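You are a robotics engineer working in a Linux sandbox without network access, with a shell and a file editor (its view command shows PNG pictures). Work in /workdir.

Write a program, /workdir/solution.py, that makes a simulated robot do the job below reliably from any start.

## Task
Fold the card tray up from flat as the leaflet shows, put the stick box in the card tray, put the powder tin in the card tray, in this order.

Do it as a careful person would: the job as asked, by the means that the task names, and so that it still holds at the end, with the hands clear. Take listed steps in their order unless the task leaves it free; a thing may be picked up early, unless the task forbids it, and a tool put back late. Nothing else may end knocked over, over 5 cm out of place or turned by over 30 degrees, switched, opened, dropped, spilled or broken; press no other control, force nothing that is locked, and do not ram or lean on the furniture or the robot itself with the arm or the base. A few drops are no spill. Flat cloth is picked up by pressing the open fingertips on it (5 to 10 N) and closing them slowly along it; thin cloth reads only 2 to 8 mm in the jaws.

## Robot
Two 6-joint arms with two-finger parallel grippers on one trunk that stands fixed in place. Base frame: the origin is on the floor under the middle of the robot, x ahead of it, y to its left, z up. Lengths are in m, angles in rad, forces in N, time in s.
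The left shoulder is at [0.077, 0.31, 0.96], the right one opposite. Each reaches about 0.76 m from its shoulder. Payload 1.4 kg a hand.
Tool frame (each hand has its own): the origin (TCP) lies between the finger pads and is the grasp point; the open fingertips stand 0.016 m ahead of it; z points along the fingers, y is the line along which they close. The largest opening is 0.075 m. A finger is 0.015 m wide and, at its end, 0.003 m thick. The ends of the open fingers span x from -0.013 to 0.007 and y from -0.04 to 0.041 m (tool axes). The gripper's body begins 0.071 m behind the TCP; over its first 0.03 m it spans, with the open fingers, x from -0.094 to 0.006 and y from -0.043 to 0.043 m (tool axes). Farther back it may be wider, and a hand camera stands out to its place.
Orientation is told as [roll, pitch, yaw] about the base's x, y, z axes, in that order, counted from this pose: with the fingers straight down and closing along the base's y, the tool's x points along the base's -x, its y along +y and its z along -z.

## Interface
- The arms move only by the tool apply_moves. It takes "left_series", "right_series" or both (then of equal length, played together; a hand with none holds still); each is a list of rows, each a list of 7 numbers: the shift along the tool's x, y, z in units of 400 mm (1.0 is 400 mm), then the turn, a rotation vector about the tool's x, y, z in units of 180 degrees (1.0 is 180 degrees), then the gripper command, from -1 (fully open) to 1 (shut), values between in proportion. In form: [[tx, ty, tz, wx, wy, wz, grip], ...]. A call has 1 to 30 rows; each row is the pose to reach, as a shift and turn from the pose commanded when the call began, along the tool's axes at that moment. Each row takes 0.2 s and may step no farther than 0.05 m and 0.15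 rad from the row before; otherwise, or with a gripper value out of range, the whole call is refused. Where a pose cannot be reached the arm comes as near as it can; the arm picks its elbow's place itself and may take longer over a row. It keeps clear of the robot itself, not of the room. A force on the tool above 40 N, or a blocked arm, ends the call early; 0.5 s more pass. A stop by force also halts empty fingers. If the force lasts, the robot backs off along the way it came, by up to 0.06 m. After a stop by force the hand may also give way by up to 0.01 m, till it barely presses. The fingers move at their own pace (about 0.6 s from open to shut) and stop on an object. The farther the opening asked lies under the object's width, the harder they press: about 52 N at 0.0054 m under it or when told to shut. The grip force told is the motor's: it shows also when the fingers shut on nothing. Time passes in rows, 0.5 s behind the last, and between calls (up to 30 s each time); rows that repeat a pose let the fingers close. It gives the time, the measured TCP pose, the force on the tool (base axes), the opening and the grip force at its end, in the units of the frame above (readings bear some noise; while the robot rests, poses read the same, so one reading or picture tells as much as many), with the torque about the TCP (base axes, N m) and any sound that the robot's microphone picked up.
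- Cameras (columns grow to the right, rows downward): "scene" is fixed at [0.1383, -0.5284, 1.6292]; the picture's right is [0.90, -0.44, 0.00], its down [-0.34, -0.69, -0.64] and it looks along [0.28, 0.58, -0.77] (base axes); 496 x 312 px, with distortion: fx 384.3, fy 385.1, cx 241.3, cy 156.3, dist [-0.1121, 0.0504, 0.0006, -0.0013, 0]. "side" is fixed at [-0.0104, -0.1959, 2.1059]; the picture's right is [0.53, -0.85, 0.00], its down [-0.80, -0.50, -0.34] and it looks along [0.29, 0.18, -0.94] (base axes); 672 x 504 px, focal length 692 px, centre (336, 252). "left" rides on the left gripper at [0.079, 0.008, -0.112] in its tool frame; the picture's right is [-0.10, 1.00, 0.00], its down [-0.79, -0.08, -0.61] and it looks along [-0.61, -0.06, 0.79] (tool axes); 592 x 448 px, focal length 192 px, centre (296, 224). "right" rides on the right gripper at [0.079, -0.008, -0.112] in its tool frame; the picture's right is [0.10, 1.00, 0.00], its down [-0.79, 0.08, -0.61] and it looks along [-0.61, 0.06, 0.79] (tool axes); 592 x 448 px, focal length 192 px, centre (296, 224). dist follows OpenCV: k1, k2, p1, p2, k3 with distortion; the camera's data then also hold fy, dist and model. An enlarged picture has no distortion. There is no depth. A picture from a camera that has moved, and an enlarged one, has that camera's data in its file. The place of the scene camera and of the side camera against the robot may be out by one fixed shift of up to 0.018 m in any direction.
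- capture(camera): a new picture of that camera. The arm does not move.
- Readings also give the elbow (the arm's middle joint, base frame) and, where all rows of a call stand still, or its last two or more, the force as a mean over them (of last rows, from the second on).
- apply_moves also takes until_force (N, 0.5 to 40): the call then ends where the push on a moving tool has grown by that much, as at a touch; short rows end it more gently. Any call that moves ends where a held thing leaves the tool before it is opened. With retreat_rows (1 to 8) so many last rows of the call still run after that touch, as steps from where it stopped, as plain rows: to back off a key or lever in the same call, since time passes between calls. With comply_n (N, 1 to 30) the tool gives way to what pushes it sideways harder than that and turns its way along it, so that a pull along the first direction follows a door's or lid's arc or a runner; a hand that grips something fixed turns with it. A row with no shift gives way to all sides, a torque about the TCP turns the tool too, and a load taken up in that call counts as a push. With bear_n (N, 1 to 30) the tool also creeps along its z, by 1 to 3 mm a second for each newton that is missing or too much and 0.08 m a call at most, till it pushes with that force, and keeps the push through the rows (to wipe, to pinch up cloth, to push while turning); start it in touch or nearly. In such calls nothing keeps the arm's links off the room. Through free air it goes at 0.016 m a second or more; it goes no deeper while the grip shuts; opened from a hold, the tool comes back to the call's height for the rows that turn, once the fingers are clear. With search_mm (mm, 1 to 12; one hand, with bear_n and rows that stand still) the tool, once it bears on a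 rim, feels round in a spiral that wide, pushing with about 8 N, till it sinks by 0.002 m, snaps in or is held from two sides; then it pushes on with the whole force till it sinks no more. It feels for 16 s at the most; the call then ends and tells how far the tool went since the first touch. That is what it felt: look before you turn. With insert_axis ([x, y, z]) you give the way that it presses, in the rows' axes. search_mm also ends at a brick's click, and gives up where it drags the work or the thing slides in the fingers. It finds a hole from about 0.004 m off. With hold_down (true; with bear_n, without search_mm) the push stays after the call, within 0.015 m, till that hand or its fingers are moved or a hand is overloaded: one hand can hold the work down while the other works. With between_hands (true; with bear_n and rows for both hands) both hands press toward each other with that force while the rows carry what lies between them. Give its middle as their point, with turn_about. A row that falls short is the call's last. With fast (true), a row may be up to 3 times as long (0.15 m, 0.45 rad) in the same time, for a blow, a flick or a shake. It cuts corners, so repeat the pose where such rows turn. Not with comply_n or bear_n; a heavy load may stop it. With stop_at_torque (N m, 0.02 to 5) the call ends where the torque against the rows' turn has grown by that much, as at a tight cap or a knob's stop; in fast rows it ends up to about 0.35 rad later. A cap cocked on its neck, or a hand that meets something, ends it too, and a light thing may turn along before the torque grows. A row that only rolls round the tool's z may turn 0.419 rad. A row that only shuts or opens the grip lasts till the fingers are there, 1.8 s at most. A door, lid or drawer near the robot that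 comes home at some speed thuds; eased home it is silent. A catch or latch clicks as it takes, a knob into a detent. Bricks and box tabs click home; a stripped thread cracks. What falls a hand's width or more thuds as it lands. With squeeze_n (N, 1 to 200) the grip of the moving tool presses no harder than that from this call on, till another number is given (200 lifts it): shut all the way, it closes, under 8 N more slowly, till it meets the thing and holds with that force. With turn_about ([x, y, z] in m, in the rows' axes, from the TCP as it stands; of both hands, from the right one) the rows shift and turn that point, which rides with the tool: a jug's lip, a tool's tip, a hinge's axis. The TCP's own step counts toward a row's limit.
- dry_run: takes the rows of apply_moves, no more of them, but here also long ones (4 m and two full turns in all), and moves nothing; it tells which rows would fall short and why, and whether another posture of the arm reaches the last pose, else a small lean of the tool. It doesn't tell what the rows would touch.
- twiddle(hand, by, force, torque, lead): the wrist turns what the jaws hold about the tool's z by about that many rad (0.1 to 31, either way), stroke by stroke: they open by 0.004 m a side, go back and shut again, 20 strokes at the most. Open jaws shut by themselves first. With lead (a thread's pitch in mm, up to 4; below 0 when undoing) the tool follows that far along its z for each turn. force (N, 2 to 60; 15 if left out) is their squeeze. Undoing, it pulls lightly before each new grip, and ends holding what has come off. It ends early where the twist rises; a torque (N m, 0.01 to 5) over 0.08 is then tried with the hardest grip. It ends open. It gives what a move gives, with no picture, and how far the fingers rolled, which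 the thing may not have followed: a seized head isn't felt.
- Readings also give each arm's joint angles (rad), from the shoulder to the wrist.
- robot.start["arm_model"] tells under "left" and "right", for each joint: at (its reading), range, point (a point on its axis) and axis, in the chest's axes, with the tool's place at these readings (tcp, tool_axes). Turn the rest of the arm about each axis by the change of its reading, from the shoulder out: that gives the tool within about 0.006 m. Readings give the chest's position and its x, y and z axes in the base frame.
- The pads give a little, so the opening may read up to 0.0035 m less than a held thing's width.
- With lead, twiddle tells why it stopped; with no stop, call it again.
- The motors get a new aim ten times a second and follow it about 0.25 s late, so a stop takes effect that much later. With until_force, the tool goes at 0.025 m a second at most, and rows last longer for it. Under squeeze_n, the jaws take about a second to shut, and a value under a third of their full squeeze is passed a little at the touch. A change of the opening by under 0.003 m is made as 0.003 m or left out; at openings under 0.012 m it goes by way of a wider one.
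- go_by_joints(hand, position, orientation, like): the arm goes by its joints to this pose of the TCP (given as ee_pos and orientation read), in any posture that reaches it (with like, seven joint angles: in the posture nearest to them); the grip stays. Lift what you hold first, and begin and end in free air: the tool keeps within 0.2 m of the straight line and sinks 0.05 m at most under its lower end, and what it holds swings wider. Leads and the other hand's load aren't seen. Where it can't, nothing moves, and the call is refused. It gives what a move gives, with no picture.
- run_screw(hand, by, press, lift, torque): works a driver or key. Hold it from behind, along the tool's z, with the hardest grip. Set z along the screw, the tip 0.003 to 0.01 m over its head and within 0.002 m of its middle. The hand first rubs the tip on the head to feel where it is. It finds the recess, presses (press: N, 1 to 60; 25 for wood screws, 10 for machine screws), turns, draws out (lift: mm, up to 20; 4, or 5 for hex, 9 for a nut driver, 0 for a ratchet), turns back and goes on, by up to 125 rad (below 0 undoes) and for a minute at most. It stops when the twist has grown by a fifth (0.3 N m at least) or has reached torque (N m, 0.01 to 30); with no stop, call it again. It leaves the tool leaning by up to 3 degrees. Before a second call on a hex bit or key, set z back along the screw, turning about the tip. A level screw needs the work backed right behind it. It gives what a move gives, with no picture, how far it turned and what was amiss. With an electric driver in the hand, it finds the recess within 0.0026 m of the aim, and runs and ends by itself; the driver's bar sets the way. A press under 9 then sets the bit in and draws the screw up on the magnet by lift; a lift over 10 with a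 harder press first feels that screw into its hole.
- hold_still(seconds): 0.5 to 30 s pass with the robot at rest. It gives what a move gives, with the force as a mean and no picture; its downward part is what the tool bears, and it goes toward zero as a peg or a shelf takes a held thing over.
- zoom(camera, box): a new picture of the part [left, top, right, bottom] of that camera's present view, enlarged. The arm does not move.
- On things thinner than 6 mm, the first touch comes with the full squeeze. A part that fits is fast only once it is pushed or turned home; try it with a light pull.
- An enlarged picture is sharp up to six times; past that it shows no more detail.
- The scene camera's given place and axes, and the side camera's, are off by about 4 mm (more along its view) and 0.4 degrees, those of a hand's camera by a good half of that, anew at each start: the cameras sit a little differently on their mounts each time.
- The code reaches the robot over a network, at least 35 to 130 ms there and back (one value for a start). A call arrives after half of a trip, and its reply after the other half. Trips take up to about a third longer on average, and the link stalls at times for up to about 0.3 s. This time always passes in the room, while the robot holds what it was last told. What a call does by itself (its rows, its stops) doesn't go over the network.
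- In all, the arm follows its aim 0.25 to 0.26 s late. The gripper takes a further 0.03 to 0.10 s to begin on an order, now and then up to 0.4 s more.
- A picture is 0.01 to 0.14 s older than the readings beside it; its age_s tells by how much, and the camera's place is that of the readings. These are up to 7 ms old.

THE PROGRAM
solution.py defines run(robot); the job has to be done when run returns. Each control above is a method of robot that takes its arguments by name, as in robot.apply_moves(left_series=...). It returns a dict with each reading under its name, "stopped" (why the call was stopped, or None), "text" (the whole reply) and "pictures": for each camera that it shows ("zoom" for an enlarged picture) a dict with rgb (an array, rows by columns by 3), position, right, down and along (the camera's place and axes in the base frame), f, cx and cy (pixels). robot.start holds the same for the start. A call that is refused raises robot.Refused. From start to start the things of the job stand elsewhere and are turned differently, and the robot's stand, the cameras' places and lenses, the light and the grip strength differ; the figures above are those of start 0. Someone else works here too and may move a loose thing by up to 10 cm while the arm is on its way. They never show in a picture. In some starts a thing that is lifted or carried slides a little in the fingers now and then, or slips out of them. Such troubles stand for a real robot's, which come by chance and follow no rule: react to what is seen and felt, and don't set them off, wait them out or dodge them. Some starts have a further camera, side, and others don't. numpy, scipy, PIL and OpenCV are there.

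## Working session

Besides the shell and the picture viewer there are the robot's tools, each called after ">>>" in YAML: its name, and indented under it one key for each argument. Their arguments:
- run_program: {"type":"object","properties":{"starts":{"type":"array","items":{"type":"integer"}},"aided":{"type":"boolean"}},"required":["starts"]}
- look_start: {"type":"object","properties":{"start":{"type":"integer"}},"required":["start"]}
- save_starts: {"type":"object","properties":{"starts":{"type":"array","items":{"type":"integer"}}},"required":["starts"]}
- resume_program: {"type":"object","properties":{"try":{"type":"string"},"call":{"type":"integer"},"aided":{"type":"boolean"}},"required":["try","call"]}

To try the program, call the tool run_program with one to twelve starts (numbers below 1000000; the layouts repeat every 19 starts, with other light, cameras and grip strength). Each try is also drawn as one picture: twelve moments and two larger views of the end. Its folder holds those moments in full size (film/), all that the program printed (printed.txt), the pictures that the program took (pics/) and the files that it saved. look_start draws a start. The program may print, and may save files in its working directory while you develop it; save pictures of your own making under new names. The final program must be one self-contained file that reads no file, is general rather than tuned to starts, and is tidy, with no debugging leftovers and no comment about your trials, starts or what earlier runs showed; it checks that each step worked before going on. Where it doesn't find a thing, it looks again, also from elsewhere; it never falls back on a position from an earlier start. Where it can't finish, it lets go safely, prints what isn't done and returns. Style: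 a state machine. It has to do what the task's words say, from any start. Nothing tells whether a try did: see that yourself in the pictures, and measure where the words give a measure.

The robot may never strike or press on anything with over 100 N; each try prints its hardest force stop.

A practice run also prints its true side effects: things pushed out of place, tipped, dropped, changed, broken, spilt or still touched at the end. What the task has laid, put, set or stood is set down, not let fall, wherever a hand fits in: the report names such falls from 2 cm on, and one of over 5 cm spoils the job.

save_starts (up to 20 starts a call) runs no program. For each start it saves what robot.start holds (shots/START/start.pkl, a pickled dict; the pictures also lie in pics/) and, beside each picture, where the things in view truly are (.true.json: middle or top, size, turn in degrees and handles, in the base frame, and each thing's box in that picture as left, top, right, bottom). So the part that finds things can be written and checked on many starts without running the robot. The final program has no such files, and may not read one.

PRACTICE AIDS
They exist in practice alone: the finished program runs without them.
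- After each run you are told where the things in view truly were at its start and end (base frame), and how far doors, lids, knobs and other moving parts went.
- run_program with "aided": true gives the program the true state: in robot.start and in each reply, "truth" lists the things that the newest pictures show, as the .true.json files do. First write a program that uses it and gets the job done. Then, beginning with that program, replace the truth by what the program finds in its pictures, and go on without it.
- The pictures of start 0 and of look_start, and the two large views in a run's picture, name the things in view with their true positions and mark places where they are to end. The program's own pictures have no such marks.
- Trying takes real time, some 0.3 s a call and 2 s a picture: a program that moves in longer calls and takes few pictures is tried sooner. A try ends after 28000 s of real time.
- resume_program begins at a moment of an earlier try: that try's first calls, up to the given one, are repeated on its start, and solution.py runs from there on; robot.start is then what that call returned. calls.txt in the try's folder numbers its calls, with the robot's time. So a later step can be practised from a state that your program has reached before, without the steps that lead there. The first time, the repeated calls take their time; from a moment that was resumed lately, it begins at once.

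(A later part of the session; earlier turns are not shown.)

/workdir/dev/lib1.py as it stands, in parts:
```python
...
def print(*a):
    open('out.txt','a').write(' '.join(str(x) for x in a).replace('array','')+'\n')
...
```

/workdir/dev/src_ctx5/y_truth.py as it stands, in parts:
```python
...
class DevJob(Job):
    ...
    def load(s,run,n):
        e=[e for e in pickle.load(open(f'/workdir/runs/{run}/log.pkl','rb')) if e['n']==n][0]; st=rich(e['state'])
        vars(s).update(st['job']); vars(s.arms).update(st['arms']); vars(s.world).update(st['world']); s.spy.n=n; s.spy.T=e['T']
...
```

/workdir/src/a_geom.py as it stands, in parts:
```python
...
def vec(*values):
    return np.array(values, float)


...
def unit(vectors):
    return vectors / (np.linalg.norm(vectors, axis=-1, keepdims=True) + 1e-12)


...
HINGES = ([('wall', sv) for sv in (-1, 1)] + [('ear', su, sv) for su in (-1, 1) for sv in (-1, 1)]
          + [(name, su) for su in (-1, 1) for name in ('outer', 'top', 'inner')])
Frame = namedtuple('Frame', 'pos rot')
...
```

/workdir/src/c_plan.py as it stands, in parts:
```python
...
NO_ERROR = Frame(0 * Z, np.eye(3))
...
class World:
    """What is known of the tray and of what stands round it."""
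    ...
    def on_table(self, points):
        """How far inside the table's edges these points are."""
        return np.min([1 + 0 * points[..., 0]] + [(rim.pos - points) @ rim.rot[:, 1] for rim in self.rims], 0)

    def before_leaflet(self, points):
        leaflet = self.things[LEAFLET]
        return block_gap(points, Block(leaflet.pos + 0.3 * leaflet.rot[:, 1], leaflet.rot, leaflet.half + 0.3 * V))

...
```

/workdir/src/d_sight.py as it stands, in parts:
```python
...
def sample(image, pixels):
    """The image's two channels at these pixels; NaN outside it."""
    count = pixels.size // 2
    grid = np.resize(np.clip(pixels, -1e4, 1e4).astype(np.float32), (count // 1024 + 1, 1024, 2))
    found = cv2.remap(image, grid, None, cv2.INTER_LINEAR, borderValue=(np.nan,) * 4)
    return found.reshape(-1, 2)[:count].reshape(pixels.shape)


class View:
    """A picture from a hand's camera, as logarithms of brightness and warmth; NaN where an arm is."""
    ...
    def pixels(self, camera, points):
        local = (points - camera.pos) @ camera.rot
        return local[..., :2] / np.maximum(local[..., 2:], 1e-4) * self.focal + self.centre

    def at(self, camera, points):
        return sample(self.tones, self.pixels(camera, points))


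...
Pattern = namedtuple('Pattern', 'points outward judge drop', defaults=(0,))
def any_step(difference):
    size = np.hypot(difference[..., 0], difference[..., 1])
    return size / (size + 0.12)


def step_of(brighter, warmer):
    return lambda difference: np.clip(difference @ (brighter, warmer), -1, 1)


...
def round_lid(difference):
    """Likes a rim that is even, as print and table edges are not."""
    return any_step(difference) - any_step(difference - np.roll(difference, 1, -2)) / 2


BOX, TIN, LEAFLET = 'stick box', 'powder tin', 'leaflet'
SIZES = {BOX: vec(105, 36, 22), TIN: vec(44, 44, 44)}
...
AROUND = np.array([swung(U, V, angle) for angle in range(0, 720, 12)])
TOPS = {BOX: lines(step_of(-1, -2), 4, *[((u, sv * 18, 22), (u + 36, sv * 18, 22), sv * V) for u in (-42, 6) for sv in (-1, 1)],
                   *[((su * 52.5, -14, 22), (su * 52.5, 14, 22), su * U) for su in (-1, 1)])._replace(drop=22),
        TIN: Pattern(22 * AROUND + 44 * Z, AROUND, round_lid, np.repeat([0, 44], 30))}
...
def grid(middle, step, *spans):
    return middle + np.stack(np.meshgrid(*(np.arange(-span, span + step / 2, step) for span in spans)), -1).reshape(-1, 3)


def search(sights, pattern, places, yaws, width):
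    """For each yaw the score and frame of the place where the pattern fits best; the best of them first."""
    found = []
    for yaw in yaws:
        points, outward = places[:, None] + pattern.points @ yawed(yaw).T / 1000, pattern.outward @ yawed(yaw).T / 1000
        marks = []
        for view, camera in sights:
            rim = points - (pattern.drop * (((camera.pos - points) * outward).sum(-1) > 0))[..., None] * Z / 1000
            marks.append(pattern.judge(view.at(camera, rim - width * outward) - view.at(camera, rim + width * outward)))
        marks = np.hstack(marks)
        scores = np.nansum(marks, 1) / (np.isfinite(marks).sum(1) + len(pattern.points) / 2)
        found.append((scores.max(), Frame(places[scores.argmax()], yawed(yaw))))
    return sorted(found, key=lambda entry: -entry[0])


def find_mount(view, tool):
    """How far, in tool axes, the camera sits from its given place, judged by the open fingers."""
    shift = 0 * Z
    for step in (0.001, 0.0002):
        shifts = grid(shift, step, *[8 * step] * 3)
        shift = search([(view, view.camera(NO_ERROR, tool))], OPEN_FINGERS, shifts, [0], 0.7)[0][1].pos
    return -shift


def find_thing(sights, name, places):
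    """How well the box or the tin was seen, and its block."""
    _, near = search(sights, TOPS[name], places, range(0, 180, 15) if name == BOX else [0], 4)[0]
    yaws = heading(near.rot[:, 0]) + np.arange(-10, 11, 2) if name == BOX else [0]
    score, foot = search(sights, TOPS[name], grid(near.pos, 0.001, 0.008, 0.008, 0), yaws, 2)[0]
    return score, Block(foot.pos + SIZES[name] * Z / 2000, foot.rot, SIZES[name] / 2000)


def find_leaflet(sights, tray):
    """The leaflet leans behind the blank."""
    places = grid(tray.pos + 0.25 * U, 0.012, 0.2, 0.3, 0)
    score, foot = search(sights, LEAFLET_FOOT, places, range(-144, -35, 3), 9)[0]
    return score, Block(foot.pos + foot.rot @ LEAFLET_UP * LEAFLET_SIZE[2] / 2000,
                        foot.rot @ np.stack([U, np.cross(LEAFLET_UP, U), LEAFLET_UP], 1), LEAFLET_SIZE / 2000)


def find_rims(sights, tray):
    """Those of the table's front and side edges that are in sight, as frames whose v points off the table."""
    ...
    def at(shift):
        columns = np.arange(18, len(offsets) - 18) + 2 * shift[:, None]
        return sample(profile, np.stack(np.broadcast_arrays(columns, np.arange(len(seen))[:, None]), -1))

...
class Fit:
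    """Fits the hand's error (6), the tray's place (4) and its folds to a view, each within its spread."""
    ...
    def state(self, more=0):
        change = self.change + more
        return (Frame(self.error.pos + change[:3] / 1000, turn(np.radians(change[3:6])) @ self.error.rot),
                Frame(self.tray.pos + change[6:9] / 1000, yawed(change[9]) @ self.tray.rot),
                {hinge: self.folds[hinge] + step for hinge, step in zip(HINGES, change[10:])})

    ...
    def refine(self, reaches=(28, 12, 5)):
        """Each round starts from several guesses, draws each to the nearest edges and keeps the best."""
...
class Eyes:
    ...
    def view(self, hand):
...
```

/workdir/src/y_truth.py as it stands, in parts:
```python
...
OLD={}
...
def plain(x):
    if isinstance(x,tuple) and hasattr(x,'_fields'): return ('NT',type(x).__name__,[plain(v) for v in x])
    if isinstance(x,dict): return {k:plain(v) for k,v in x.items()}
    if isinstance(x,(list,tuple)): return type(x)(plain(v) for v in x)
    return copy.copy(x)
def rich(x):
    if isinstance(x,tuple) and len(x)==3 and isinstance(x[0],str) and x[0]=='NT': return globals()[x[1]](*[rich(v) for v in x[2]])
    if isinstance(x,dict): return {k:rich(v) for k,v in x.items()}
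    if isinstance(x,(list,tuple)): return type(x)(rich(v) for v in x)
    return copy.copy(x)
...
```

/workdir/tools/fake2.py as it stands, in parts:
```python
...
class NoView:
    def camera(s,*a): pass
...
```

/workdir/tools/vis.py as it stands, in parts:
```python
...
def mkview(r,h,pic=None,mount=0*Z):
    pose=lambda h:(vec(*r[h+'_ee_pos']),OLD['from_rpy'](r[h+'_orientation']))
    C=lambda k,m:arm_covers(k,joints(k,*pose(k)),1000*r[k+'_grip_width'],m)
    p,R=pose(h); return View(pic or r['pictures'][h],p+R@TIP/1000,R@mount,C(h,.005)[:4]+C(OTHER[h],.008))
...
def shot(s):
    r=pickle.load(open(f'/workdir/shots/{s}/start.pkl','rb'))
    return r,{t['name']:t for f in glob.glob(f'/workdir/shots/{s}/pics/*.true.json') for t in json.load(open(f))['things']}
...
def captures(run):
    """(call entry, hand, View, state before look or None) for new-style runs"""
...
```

View /tmp/m.png

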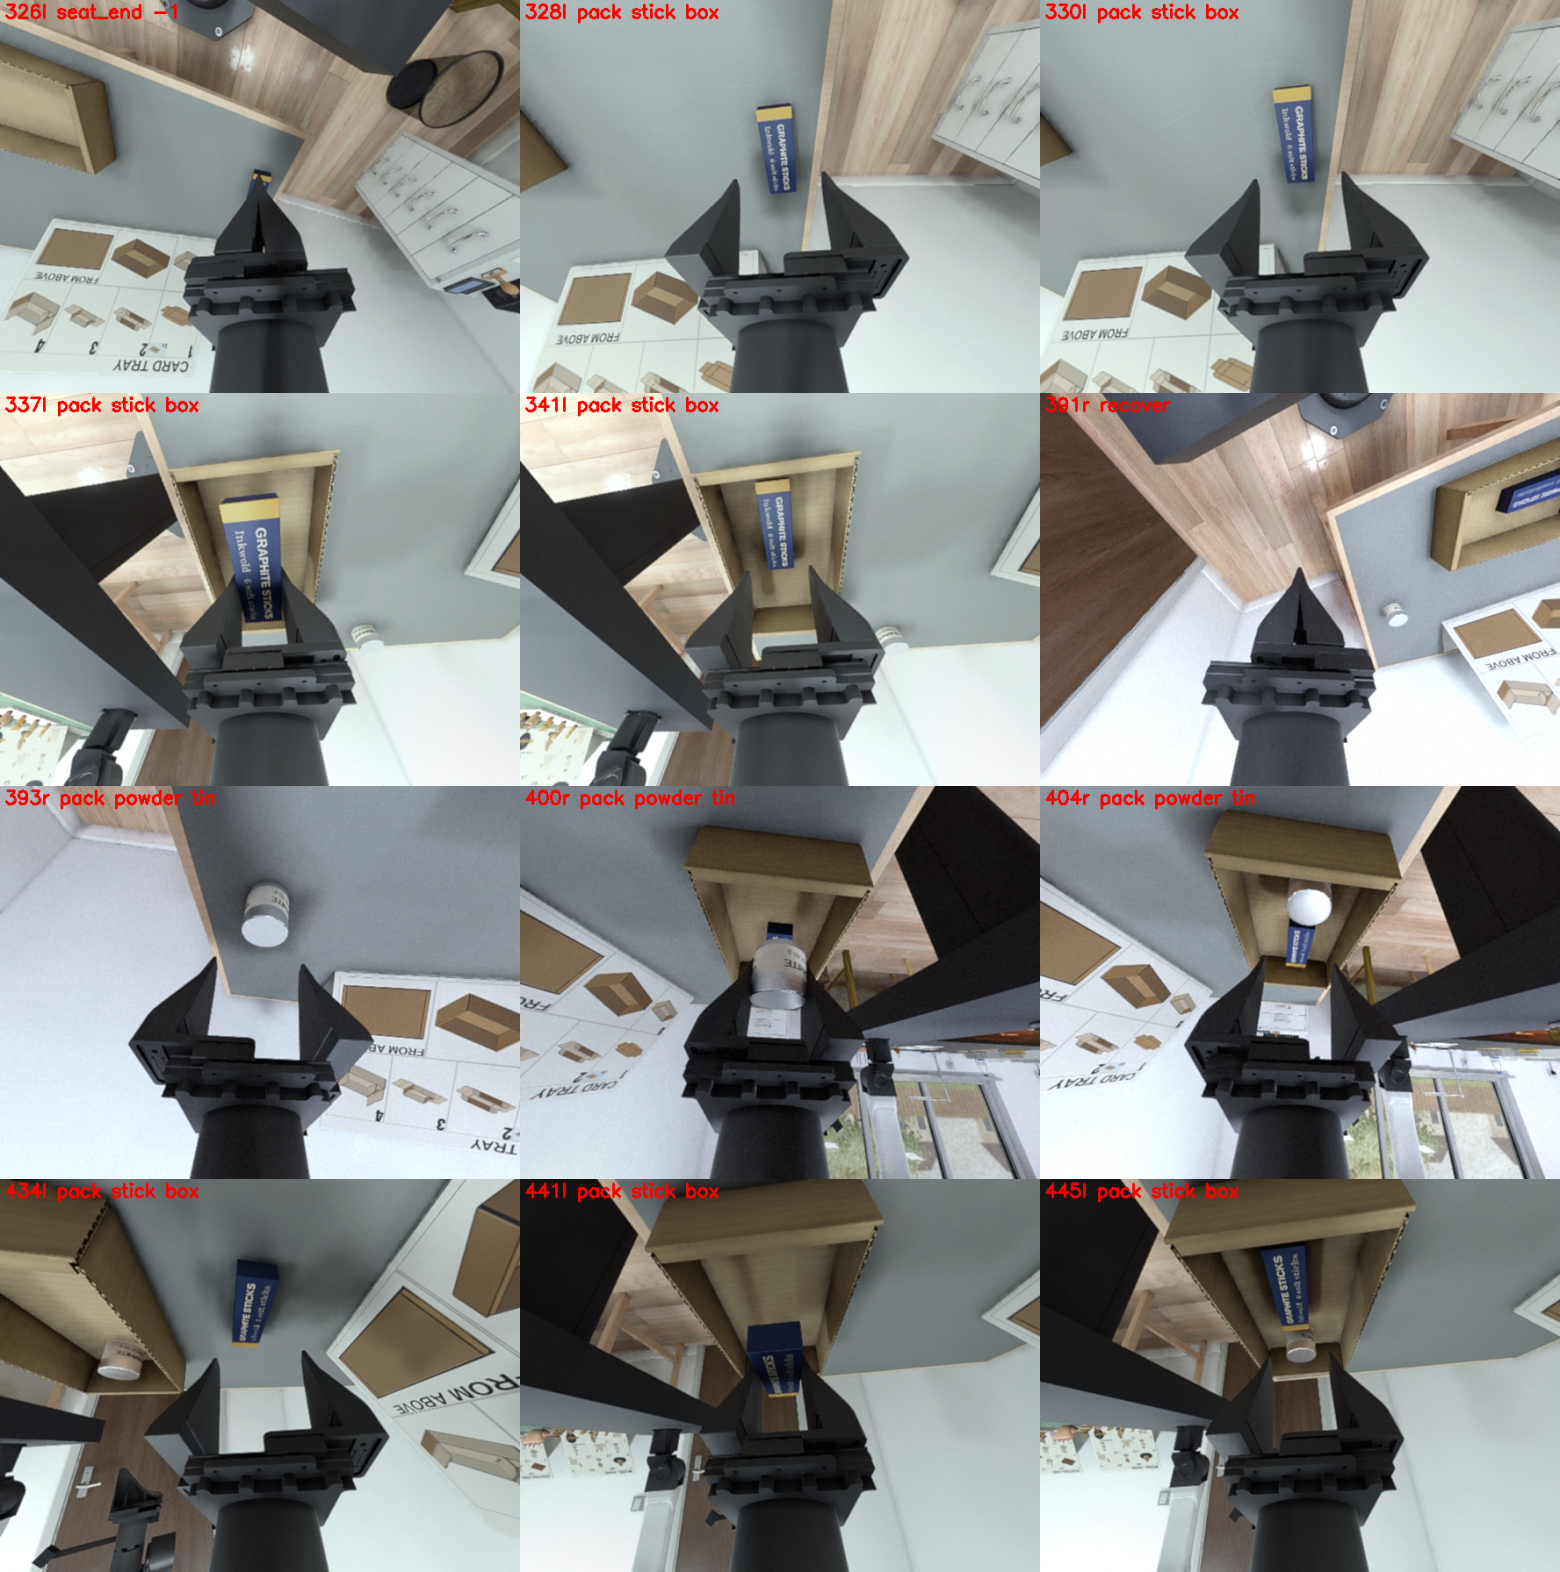

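```bash
cd /workdir && cat > tools/mkthings.py <<'E'
exec(open('/workdir/tools/vis.py').read())
from multiprocessing import Pool
cv2.setNumThreads(1)
def pack(name,v,cam,W,T,d):
    v=copy.copy(v); o=dict(vars(v)); o['tones']=v.tones.astype(np.float16); o['rgb']=cv2.imencode('.jpg',v.rgb)[1]
    return plain(dict(name=name,v=o,cam=cam,W=vars(W),true={n:(vec(*T[n]['centre'])+d,T[n]['yaw']) for n in SIZES if n in T}))
def one(s):
    r,T=shot(s); folds=dict.fromkeys(HINGES,0.); tray=Frame(*OLD['tray_truth'](T)); out=[]
    fits={h:None for h in HANDS}; sights={}
    for h in HANDS:
        try: f=Fit(mkview(r,h),NO_ERROR,tray,folds,vec(7,7,7,3,3,3,.1,.1,.1,.1,*[.1]*12)).refine()
        except Trouble: continue
        if f.found.mean()>.5: sights[h]=(f.view,f.view.camera(f.state()[0]))
    W=World(); W.tray=tray; W.rims=find_rims(list(sights.values()),tray); W.things[LEAFLET]=find_leaflet(list(sights.values()),tray)[1]
    return [pack(f's{s}{h[0]}',v,c,W,T,0) for h,(v,c) in sights.items()]
def run_(name):
    out=[]; C=list(captures(name)); st=[c[3] for c in C]
    for k,(e,h,v,s,f) in enumerate(C):
        nxt=next((x for x in st[k+1:] if x and x['world']['tray']),None); fin=next((x for x in st[::-1] if x and LEAFLET in x['world']['things']),None)
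        if not nxt or not fin or not e['state'].startswith(('survey','pack','clear','recover')): continue
        W=World(); vars(W).update(nxt['world']); W.things={LEAFLET:fin['world']['things'][LEAFLET]}; W.rims=fin['world']['rims']; v=v()
        out.append(pack(f"{name}@{e['n']}{h[0]} {e['state'][:5]}",v,v.camera(nxt['eyes']['error'][h]),W,e['T'],W.tray.pos-OLD['tray_truth'](e['T'])[0]))
    return out
os.makedirs('/workdir/dev/things',exist_ok=True)
if sys.argv[1]=='shots': pickle.dump(sum(Pool(2).map(one,range(38)),[]),open('/workdir/dev/things/shots.pkl','wb'))
else:
    for n in sys.argv[1:]: pickle.dump(run_(n),open(f'/workdir/dev/things/{n}.pkl','wb'))
E
cat >> tools/vis.py <<'E'
def thing_set(pat='*'):
    for f in sorted(glob.glob(f'/workdir/dev/things/{pat}.pkl')):
        for x in pickle.load(open(f,'rb')):
            x=rich(x); v=View.__new__(View); vars(v).update(x['v']); v.tones=v.tones.astype(np.float32); v.rgb=cv2.imdecode(v.rgb,1); W=World(); vars(W).update(x['W'])
            yield x['name'],v,x['cam'],W,x['true']
E
export OMP_NUM_THREADS=1; time python3 tools/mkthings.py shots; python3 tools/mkthings.py 062_start4 062_start5 063_start4; ls -la dev/things
```

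```text
total 147376
drwxr-xr-x 2 agent agent     4096 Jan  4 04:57 .
drwxr-xr-x 4 agent agent     4096 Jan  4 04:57 ..
-rw-r--r-- 1 agent agent 11275105 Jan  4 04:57 062_start4.pkl
-rw-r--r-- 1 agent agent 19334802 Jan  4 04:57 062_start5.pkl
-rw-r--r-- 1 agent agent 34956258 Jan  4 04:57 063_start4.pkl
-rw-r--r-- 1 agent agent 85330951 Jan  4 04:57 shots.pkl
real	0m26.214s
user	0m48.645s
sys	0m0.376s
```

```bash
cd /workdir && python3 - <<'E'
s=open('src/d_sight.py').read()
s=s.replace("""            marks.append(pattern.judge(view.at(camera, rim - width * outward) - view.at(camera, rim + width * outward)))
""","""            inside, outside = (view.pixels(camera, rim + way * outward) for way in (-width, width))
            blur = 0.7 * unit(outside - inside)
            marks.append(pattern.judge(sample(view.tones, inside - blur) - sample(view.tones, outside + blur)))
""").replace("OPEN_FINGERS, shifts, [0], 0.7)","OPEN_FINGERS, shifts, [0], 0.25)")
open('src/d_sight.py','w').write(s)
E
cat > tools/tintest.py <<'E'
exec(open('/workdir/tools/vis.py').read())
from multiprocessing import Pool
cv2.setNumThreads(1)
A=AROUND[:30]
def lid(k,w,ev):
    def j(d):
        s=np.clip(k*d[...,0]-w*np.maximum(d[...,1],0),-1,1)
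        return s-ev*abs(s-np.roll(s,1,-1))
    return j
def both(k,w,ev,f):
    def j(d): return np.concatenate([(2-f)*lid(k,w,ev)(d[...,:30,:]),f*round_lid(d[...,30:,:])],-1)
    return j
P={'old':TOPS[TIN],'lid6':Pattern(22*A+44*Z,A,lid(6,0,0)),'lid8w':Pattern(22*A+44*Z,A,lid(8,5,0)),'lid8we':Pattern(22*A+44*Z,A,lid(8,5,.7)),'both':TOPS[TIN]._replace(judge=both(8,5,.7,.7))}
def one(x):
    name,v,c,W,T=x
    if TIN not in T: return None
    t=T[TIN][0]; vis=np.isfinite(v.at(c,t+.022*Z+.026*A)[:,0]).mean(); o=f'{name:26s} d{math.dist(c.pos,t):.2f} vis{vis:.1f}'; R=[]
    places=grid(W.tray.pos,.005,.6,.6,0); places=places[(W.on_table(places)>-.02)&(W.before_leaflet(places)>.01)&(abs(places[:,0]-.52)<.34)]
    near=np.linalg.norm((places-t)[:,:2],axis=1)<.03
    for k,p in P.items():
        TOPS[TIN]=p; a,b=find_thing([(v,c)],TIN,grid(t*(1,1,0)+W.tray.pos*Z,.005,.02,.02,0)); f,_=find_thing([(v,c)],TIN,places[~near]); o+=f' | {a:.2f} {f:.2f} {1000*math.dist(b.pos[:2],t[:2]):2.0f}'; R.append((a,f))
    return o,vis,math.dist(c.pos,t),R
R=[r for r in Pool(2).imap(one,thing_set()) if r]
for o,vis,d,_ in R:
    if vis>.9 and d<.55: print(o)
F=np.array([r[3] for r in R])[:,:,1]; print(list(P),'false 50/90/max',np.percentile(F,[50,90,100],axis=0).T)
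E
export OMP_NUM_THREADS=1; time python3 tools/tintest.py | cut -c1-150 | sed 's/ \+/ /g'
```

```text
062_start4@4r surve d0.52 vis1.0 | 0.38 0.26 4 | 0.67 0.46 4 | 0.67 0.48 4 | 0.67 0.41 4 | 0.56 0.33 4
062_start4@8r surve d0.55 vis1.0 | 0.38 0.27 2 | 0.67 0.47 8 | 0.67 0.49 7 | 0.67 0.41 7 | 0.56 0.30 1
062_start4@12r surve d0.51 vis1.0 | 0.35 0.26 8 | 0.67 0.48 11 | 0.67 0.50 12 | 0.67 0.43 12 | 0.54 0.30 4
062_start4@16r surve d0.52 vis1.0 | 0.37 0.25 7 | 0.67 0.46 4 | 0.67 0.48 6 | 0.67 0.42 6 | 0.55 0.32 7
062_start4@20r surve d0.55 vis1.0 | 0.39 0.27 0 | 0.67 0.48 7 | 0.67 0.49 8 | 0.67 0.42 8 | 0.56 0.32 1
062_start5@8r surve d0.53 vis1.0 | 0.35 0.25 4 | 0.61 0.40 3 | 0.65 0.42 3 | 0.64 0.33 3 | 0.54 0.26 4
062_start5@12r surve d0.46 vis1.0 | 0.41 0.26 5 | 0.67 0.43 5 | 0.67 0.44 5 | 0.67 0.36 5 | 0.58 0.28 5
062_start5@20r surve d0.53 vis1.0 | 0.35 0.25 4 | 0.61 0.38 1 | 0.65 0.39 2 | 0.63 0.29 2 | 0.53 0.23 2
062_start5@24r surve d0.45 vis1.0 | 0.43 0.24 4 | 0.67 0.47 5 | 0.67 0.49 5 | 0.67 0.39 5 | 0.57 0.29 5
062_start5@32r surve d0.53 vis1.0 | 0.35 0.24 3 | 0.61 0.38 1 | 0.65 0.41 2 | 0.64 0.30 2 | 0.53 0.25 4
063_start4@345l clear d0.42 vis1.0 | 0.13 0.21 36 | 0.13 0.44 30 | 0.14 0.48 30 | 0.05 0.43 26 | 0.07 0.34 22
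063_start4@353l clear d0.43 vis1.0 | 0.12 0.22 28 | 0.14 0.47 33 | 0.15 0.53 33 | 0.06 0.47 28 | 0.07 0.36 18
063_start4@361l clear d0.43 vis1.0 | 0.14 0.22 25 | 0.17 0.43 26 | 0.18 0.51 25 | 0.10 0.46 23 | 0.10 0.36 23
063_start4@369l clear d0.43 vis1.0 | 0.14 0.19 17 | 0.15 0.42 23 | 0.16 0.47 25 | 0.08 0.41 25 | 0.08 0.32 25
063_start4@377l clear d0.43 vis1.0 | 0.13 0.21 13 | 0.14 0.44 21 | 0.16 0.44 19 | 0.06 0.44 34 | 0.08 0.35 18
063_start4@391r recov d0.49 vis1.0 | 0.34 0.25 12 | 0.67 0.44 13 | 0.67 0.46 14 | 0.67 0.39 14 | 0.53 0.24 12
063_start4@393r pack d0.18 vis1.0 | 0.43 0.16 9 | 0.67 0.40 7 | 0.67 0.41 6 | 0.67 0.32 6 | 0.58 0.23 9
063_start4@404r pack d0.20 vis1.0 | 0.34 0.32 2 | 0.67 0.44 3 | 0.67 0.47 3 | 0.67 0.37 3 | 0.53 0.32 2
063_start4@408l clear d0.26 vis1.0 | 0.32 0.25 21 | 0.55 0.43 9 | 0.60 0.49 10 | 0.57 0.47 10 | 0.45 0.37 10
063_start4@410l clear d0.46 vis1.0 | 0.40 0.30 4 | 0.67 0.38 4 | 0.67 0.39 5 | 0.67 0.31 5 | 0.56 0.26 4
063_start4@412r clear d0.41 vis1.0 | 0.42 0.30 2 | 0.67 0.42 3 | 0.67 0.45 4 | 0.67 0.37 4 | 0.57 0.29 3
063_start4@434l pack d0.30 vis1.0 | 0.33 0.25 27 | 0.55 0.39 19 | 0.60 0.38 19 | 0.57 0.29 19 | 0.43 0.27 19
s2r d0.45 vis1.0 | 0.24 0.28 1 | 0.43 0.34 1 | 0.46 0.28 1 | 0.40 0.20 1 | 0.33 0.18 1
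s10r d0.33 vis1.0 | 0.38 0.20 2 | 0.67 0.32 3 | 0.67 0.32 3 | 0.67 0.26 3 | 0.56 0.20 3
s13r d0.34 vis1.0 | 0.39 0.25 2 | 0.50 0.43 1 | 0.51 0.47 2 | 0.48 0.39 1 | 0.43 0.30 1
s16r d0.47 vis1.0 | 0.37 0.19 1 | 0.67 0.40 3 | 0.67 0.32 4 | 0.67 0.20 4 | 0.55 0.18 1
s17r d0.44 vis1.0 | 0.37 0.25 3 | 0.67 0.44 5 | 0.67 0.44 4 | 0.67 0.43 4 | 0.54 0.31 1
s21r d0.41 vis1.0 | 0.36 0.28 1 | 0.58 0.30 1 | 0.61 0.33 1 | 0.59 0.30 1 | 0.50 0.20 1
s27l d0.52 vis1.0 | 0.32 0.26 0 | 0.61 0.36 1 | 0.66 0.35 1 | 0.66 0.30 1 | 0.54 0.19 1
s28r d0.42 vis1.0 | 0.33 0.21 1 | 0.66 0.48 1 | 0.67 0.51 2 | 0.67 0.45 2 | 0.54 0.35 1
s30l d0.48 vis1.0 | 0.39 0.23 1 | 0.67 0.46 3 | 0.67 0.50 3 | 0.67 0.42 3 | 0.56 0.32 2
s30r d0.38 vis1.0 | 0.45 0.26 2 | 0.67 0.31 2 | 0.67 0.32 2 | 0.67 0.29 2 | 0.58 0.25 2
s32l d0.54 vis1.0 | 0.33 0.27 3 | 0.67 0.37 2 | 0.67 0.37 3 | 0.67 0.32 3 | 0.53 0.27 3
s32r d0.34 vis1.0 | 0.37 0.27 2 | 0.56 0.29 2 | 0.59 0.28 3 | 0.53 0.29 2 | 0.45 0.23 2
s35r d0.47 vis1.0 | 0.39 0.20 0 | 0.67 0.46 4 | 0.67 0.47 4 | 0.67 0.35 4 | 0.55 0.28 1
s36r d0.44 vis1.0 | 0.37 0.25 1 | 0.67 0.37 3 | 0.67 0.39 4 | 0.67 0.34 4 | 0.55 0.29 2
['old', 'lid6', 'lid8w', 'lid8we', 'both'] false 50/90/max [[0.2584 0.2998 0.3175]
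 [0.4212 0.4875 0.6269]
 [0.4352 0.5091 0.6448]
 [0.362 0.4445 0.6196]
 [0.2797 0.3447 0.4543]]
real	0m36.425s
user	1m4.316s
sys	0m6.676s
```

```bash
cd /workdir && python3 - <<'E'
s=open('tools/tintest.py').read()
a=s.index('def lid('); b=s.index('def one')
s=s[:a]+'''N={'t':TIN,'b':BOX}[sys.argv[1]]
def lid(k,w,r):
    def j(d):
        s=np.clip(k*d[...,0]-w*np.maximum(d[...,1],0),-1,1)
        return np.minimum(s,np.roll(s,r,-1))
    return j
def both(k,w,ev,f):
    def j(d): return np.concatenate([(2-f)*lid(k,w,ev)(d[...,:30,:]),f*any_step(d[...,30:,:])],-1)
    return j
def pair(j,r): return lambda d:np.minimum(j(d),np.roll(j(d),r,-1))
P={'l4':Pattern(22*A+44*Z,A,pair(step_of(8,0),4)),'l8':Pattern(22*A+44*Z,A,pair(step_of(8,0),8)),'l15':Pattern(22*A+44*Z,A,pair(step_of(8,0),15)),'soft':Pattern(22*A+44*Z,A,pair(lambda d:d[...,0]/(abs(d[...,0])+.06),8)),'both':TOPS[TIN]._replace(judge=both(8,5,8,.5))}
if N==BOX: P={'old':TOPS[BOX],'b':TOPS[BOX]._replace(judge=step_of(-1,-3)),'c':TOPS[BOX]._replace(judge=lambda d:np.clip(np.minimum(-4*d[...,0],-3*d[...,1]),-1,1)),'d':TOPS[BOX]._replace(judge=pair(step_of(-1,-2),4))}
'''+s[b:]
s=s.replace("if TIN not in T","if N not in T").replace("T[TIN]","T[N]").replace("TOPS[TIN]=p","TOPS[N]=p").replace("],TIN,","],N,").replace("places=grid(W.tray.pos,.005,","places=grid(W.tray.pos,.005 if N==TIN else .008,").replace("axis=1)<.03","axis=1)<(.03 if N==TIN else .12)")
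s=s.replace("for o,vis,d,_ in R:\n    if vis>.9 and d<.55: print(o)","for o,vis,d,r in R:\n    if vis>.9 and d<.55 and (r[1][0]<.5 or 'pack' in o): print(o)\nprint('true 10/50',np.percentile([r[3] for r in R if r[1]>.9 and r[2]<.55],[10,25,50],axis=0)[:,:,0].T)")
open('tools/tintest.py','w').write(s)
E
export OMP_NUM_THREADS=1; for k in t b; do python3 tools/tintest.py $k | cut -c1-150 | sed 's/ \+/ /g'; done
```

```text
063_start4@345l clear d0.42 vis1.0 | 0.02 0.38 29 | 0.02 0.31 29 | 0.00 0.46 25 | 0.03 0.29 29 | 0.05 0.29 24
063_start4@353l clear d0.43 vis1.0 | 0.05 0.42 24 | 0.03 0.41 22 | 0.01 0.49 25 | 0.04 0.36 22 | 0.05 0.37 18
063_start4@361l clear d0.43 vis1.0 | 0.01 0.39 21 | 0.02 0.37 29 | 0.00 0.48 33 | 0.02 0.33 29 | 0.04 0.34 28
063_start4@369l clear d0.43 vis1.0 | 0.01 0.34 33 | 0.02 0.30 29 | 0.01 0.44 34 | 0.03 0.29 29 | 0.04 0.28 28
063_start4@377l clear d0.43 vis1.0 | 0.03 0.31 32 | 0.00 0.29 22 | -0.00 0.39 22 | 0.00 0.25 22 | 0.03 0.27 31
063_start4@393r pack d0.18 vis1.0 | 0.67 0.32 6 | 0.67 0.23 6 | 0.67 0.32 6 | 0.58 0.19 8 | 0.63 0.20 9
063_start4@404r pack d0.20 vis1.0 | 0.67 0.37 3 | 0.67 0.35 3 | 0.67 0.40 3 | 0.58 0.31 2 | 0.60 0.33 3
063_start4@434l pack d0.30 vis1.0 | 0.55 0.28 19 | 0.54 0.27 19 | 0.55 0.33 19 | 0.42 0.28 19 | 0.48 0.27 19
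s2r d0.45 vis1.0 | 0.35 0.17 1 | 0.29 0.10 1 | 0.26 0.35 3 | 0.22 0.15 1 | 0.28 0.11 1
s13r d0.34 vis1.0 | 0.43 0.32 1 | 0.37 0.35 1 | 0.38 0.45 2 | 0.32 0.29 1 | 0.38 0.30 1
true 10/50 [[0.0383 0.5532 0.6667]
 [0.0238 0.5398 0.6667]
 [0.0052 0.5546 0.6667]
 [0.0353 0.4265 0.5314]
 [0.0509 0.4946 0.5892]]
['l4', 'l8', 'l15', 'soft', 'both'] false 50/90/max [[0.3138 0.4371 0.6268]
 [0.2772 0.4396 0.623 ]
 [0.3946 0.4846 0.623 ]
 [0.2437 0.3579 0.4981]
 [0.24 0.3356 0.5322]]
063_start4@328l pack d0.21 vis1.0 | 0.48 0.22 20 | 0.51 0.22 16 | 0.33 0.11 20 | 0.34 0.05 16
063_start4@330l pack d0.21 vis1.0 | 0.48 0.22 13 | 0.52 0.23 13 | 0.33 0.11 13 | 0.34 0.08 13
063_start4@341l pack d0.23 vis1.0 | 0.54 0.23 12 | 0.56 0.29 11 | 0.27 0.20 21 | 0.42 0.06 11
063_start4@345l clear d0.16 vis1.0 | 0.36 0.25 13 | 0.38 0.22 12 | 0.35 0.25 13 | 0.18 0.06 13
063_start4@353l clear d0.17 vis1.0 | 0.35 0.25 8 | 0.38 0.25 10 | 0.33 0.15 9 | 0.18 0.02 13
063_start4@361l clear d0.17 vis1.0 | 0.36 0.25 12 | 0.38 0.25 12 | 0.35 0.15 13 | 0.18 0.03 12
063_start4@369l clear d0.17 vis1.0 | 0.38 0.25 10 | 0.39 0.25 12 | 0.37 0.14 12 | 0.19 0.03 12
063_start4@377l clear d0.17 vis1.0 | 0.37 0.25 12 | 0.39 0.25 13 | 0.37 0.15 13 | 0.19 0.03 13
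063_start4@390l recov d0.44 vis1.0 | 0.40 0.26 20 | 0.42 0.34 26 | 0.40 0.23 20 | 0.32 0.11 28
063_start4@400r pack d0.29 vis1.0 | 0.23 0.37 12 | 0.26 0.41 12 | 0.15 0.09 13 | 0.05 0.15 16
063_start4@404r pack d0.28 vis1.0 | 0.53 0.35 0 | 0.56 0.40 1 | 0.27 0.10 17 | 0.42 0.15 0
063_start4@408l clear d0.17 vis1.0 | 0.35 0.26 11 | 0.38 0.25 12 | 0.27 0.18 12 | 0.18 0.03 13
063_start4@434l pack d0.20 vis1.0 | 0.57 0.18 3 | 0.57 0.29 2 | 0.42 0.08 5 | 0.47 0.04 3
true 10/50 [[0.3849 0.5196 0.55 ]
 [0.3976 0.5316 0.5666]
 [0.2669 0.3158 0.4575]
 [0.2293 0.3867 0.4421]]
['old', 'b', 'c', 'd'] false 50/90/max [[0.2093 0.2651 0.4164]
 [0.2596 0.3385 0.4425]
 [0.1762 0.2558 0.4008]
 [0.0941 0.1412 0.2013]]
```

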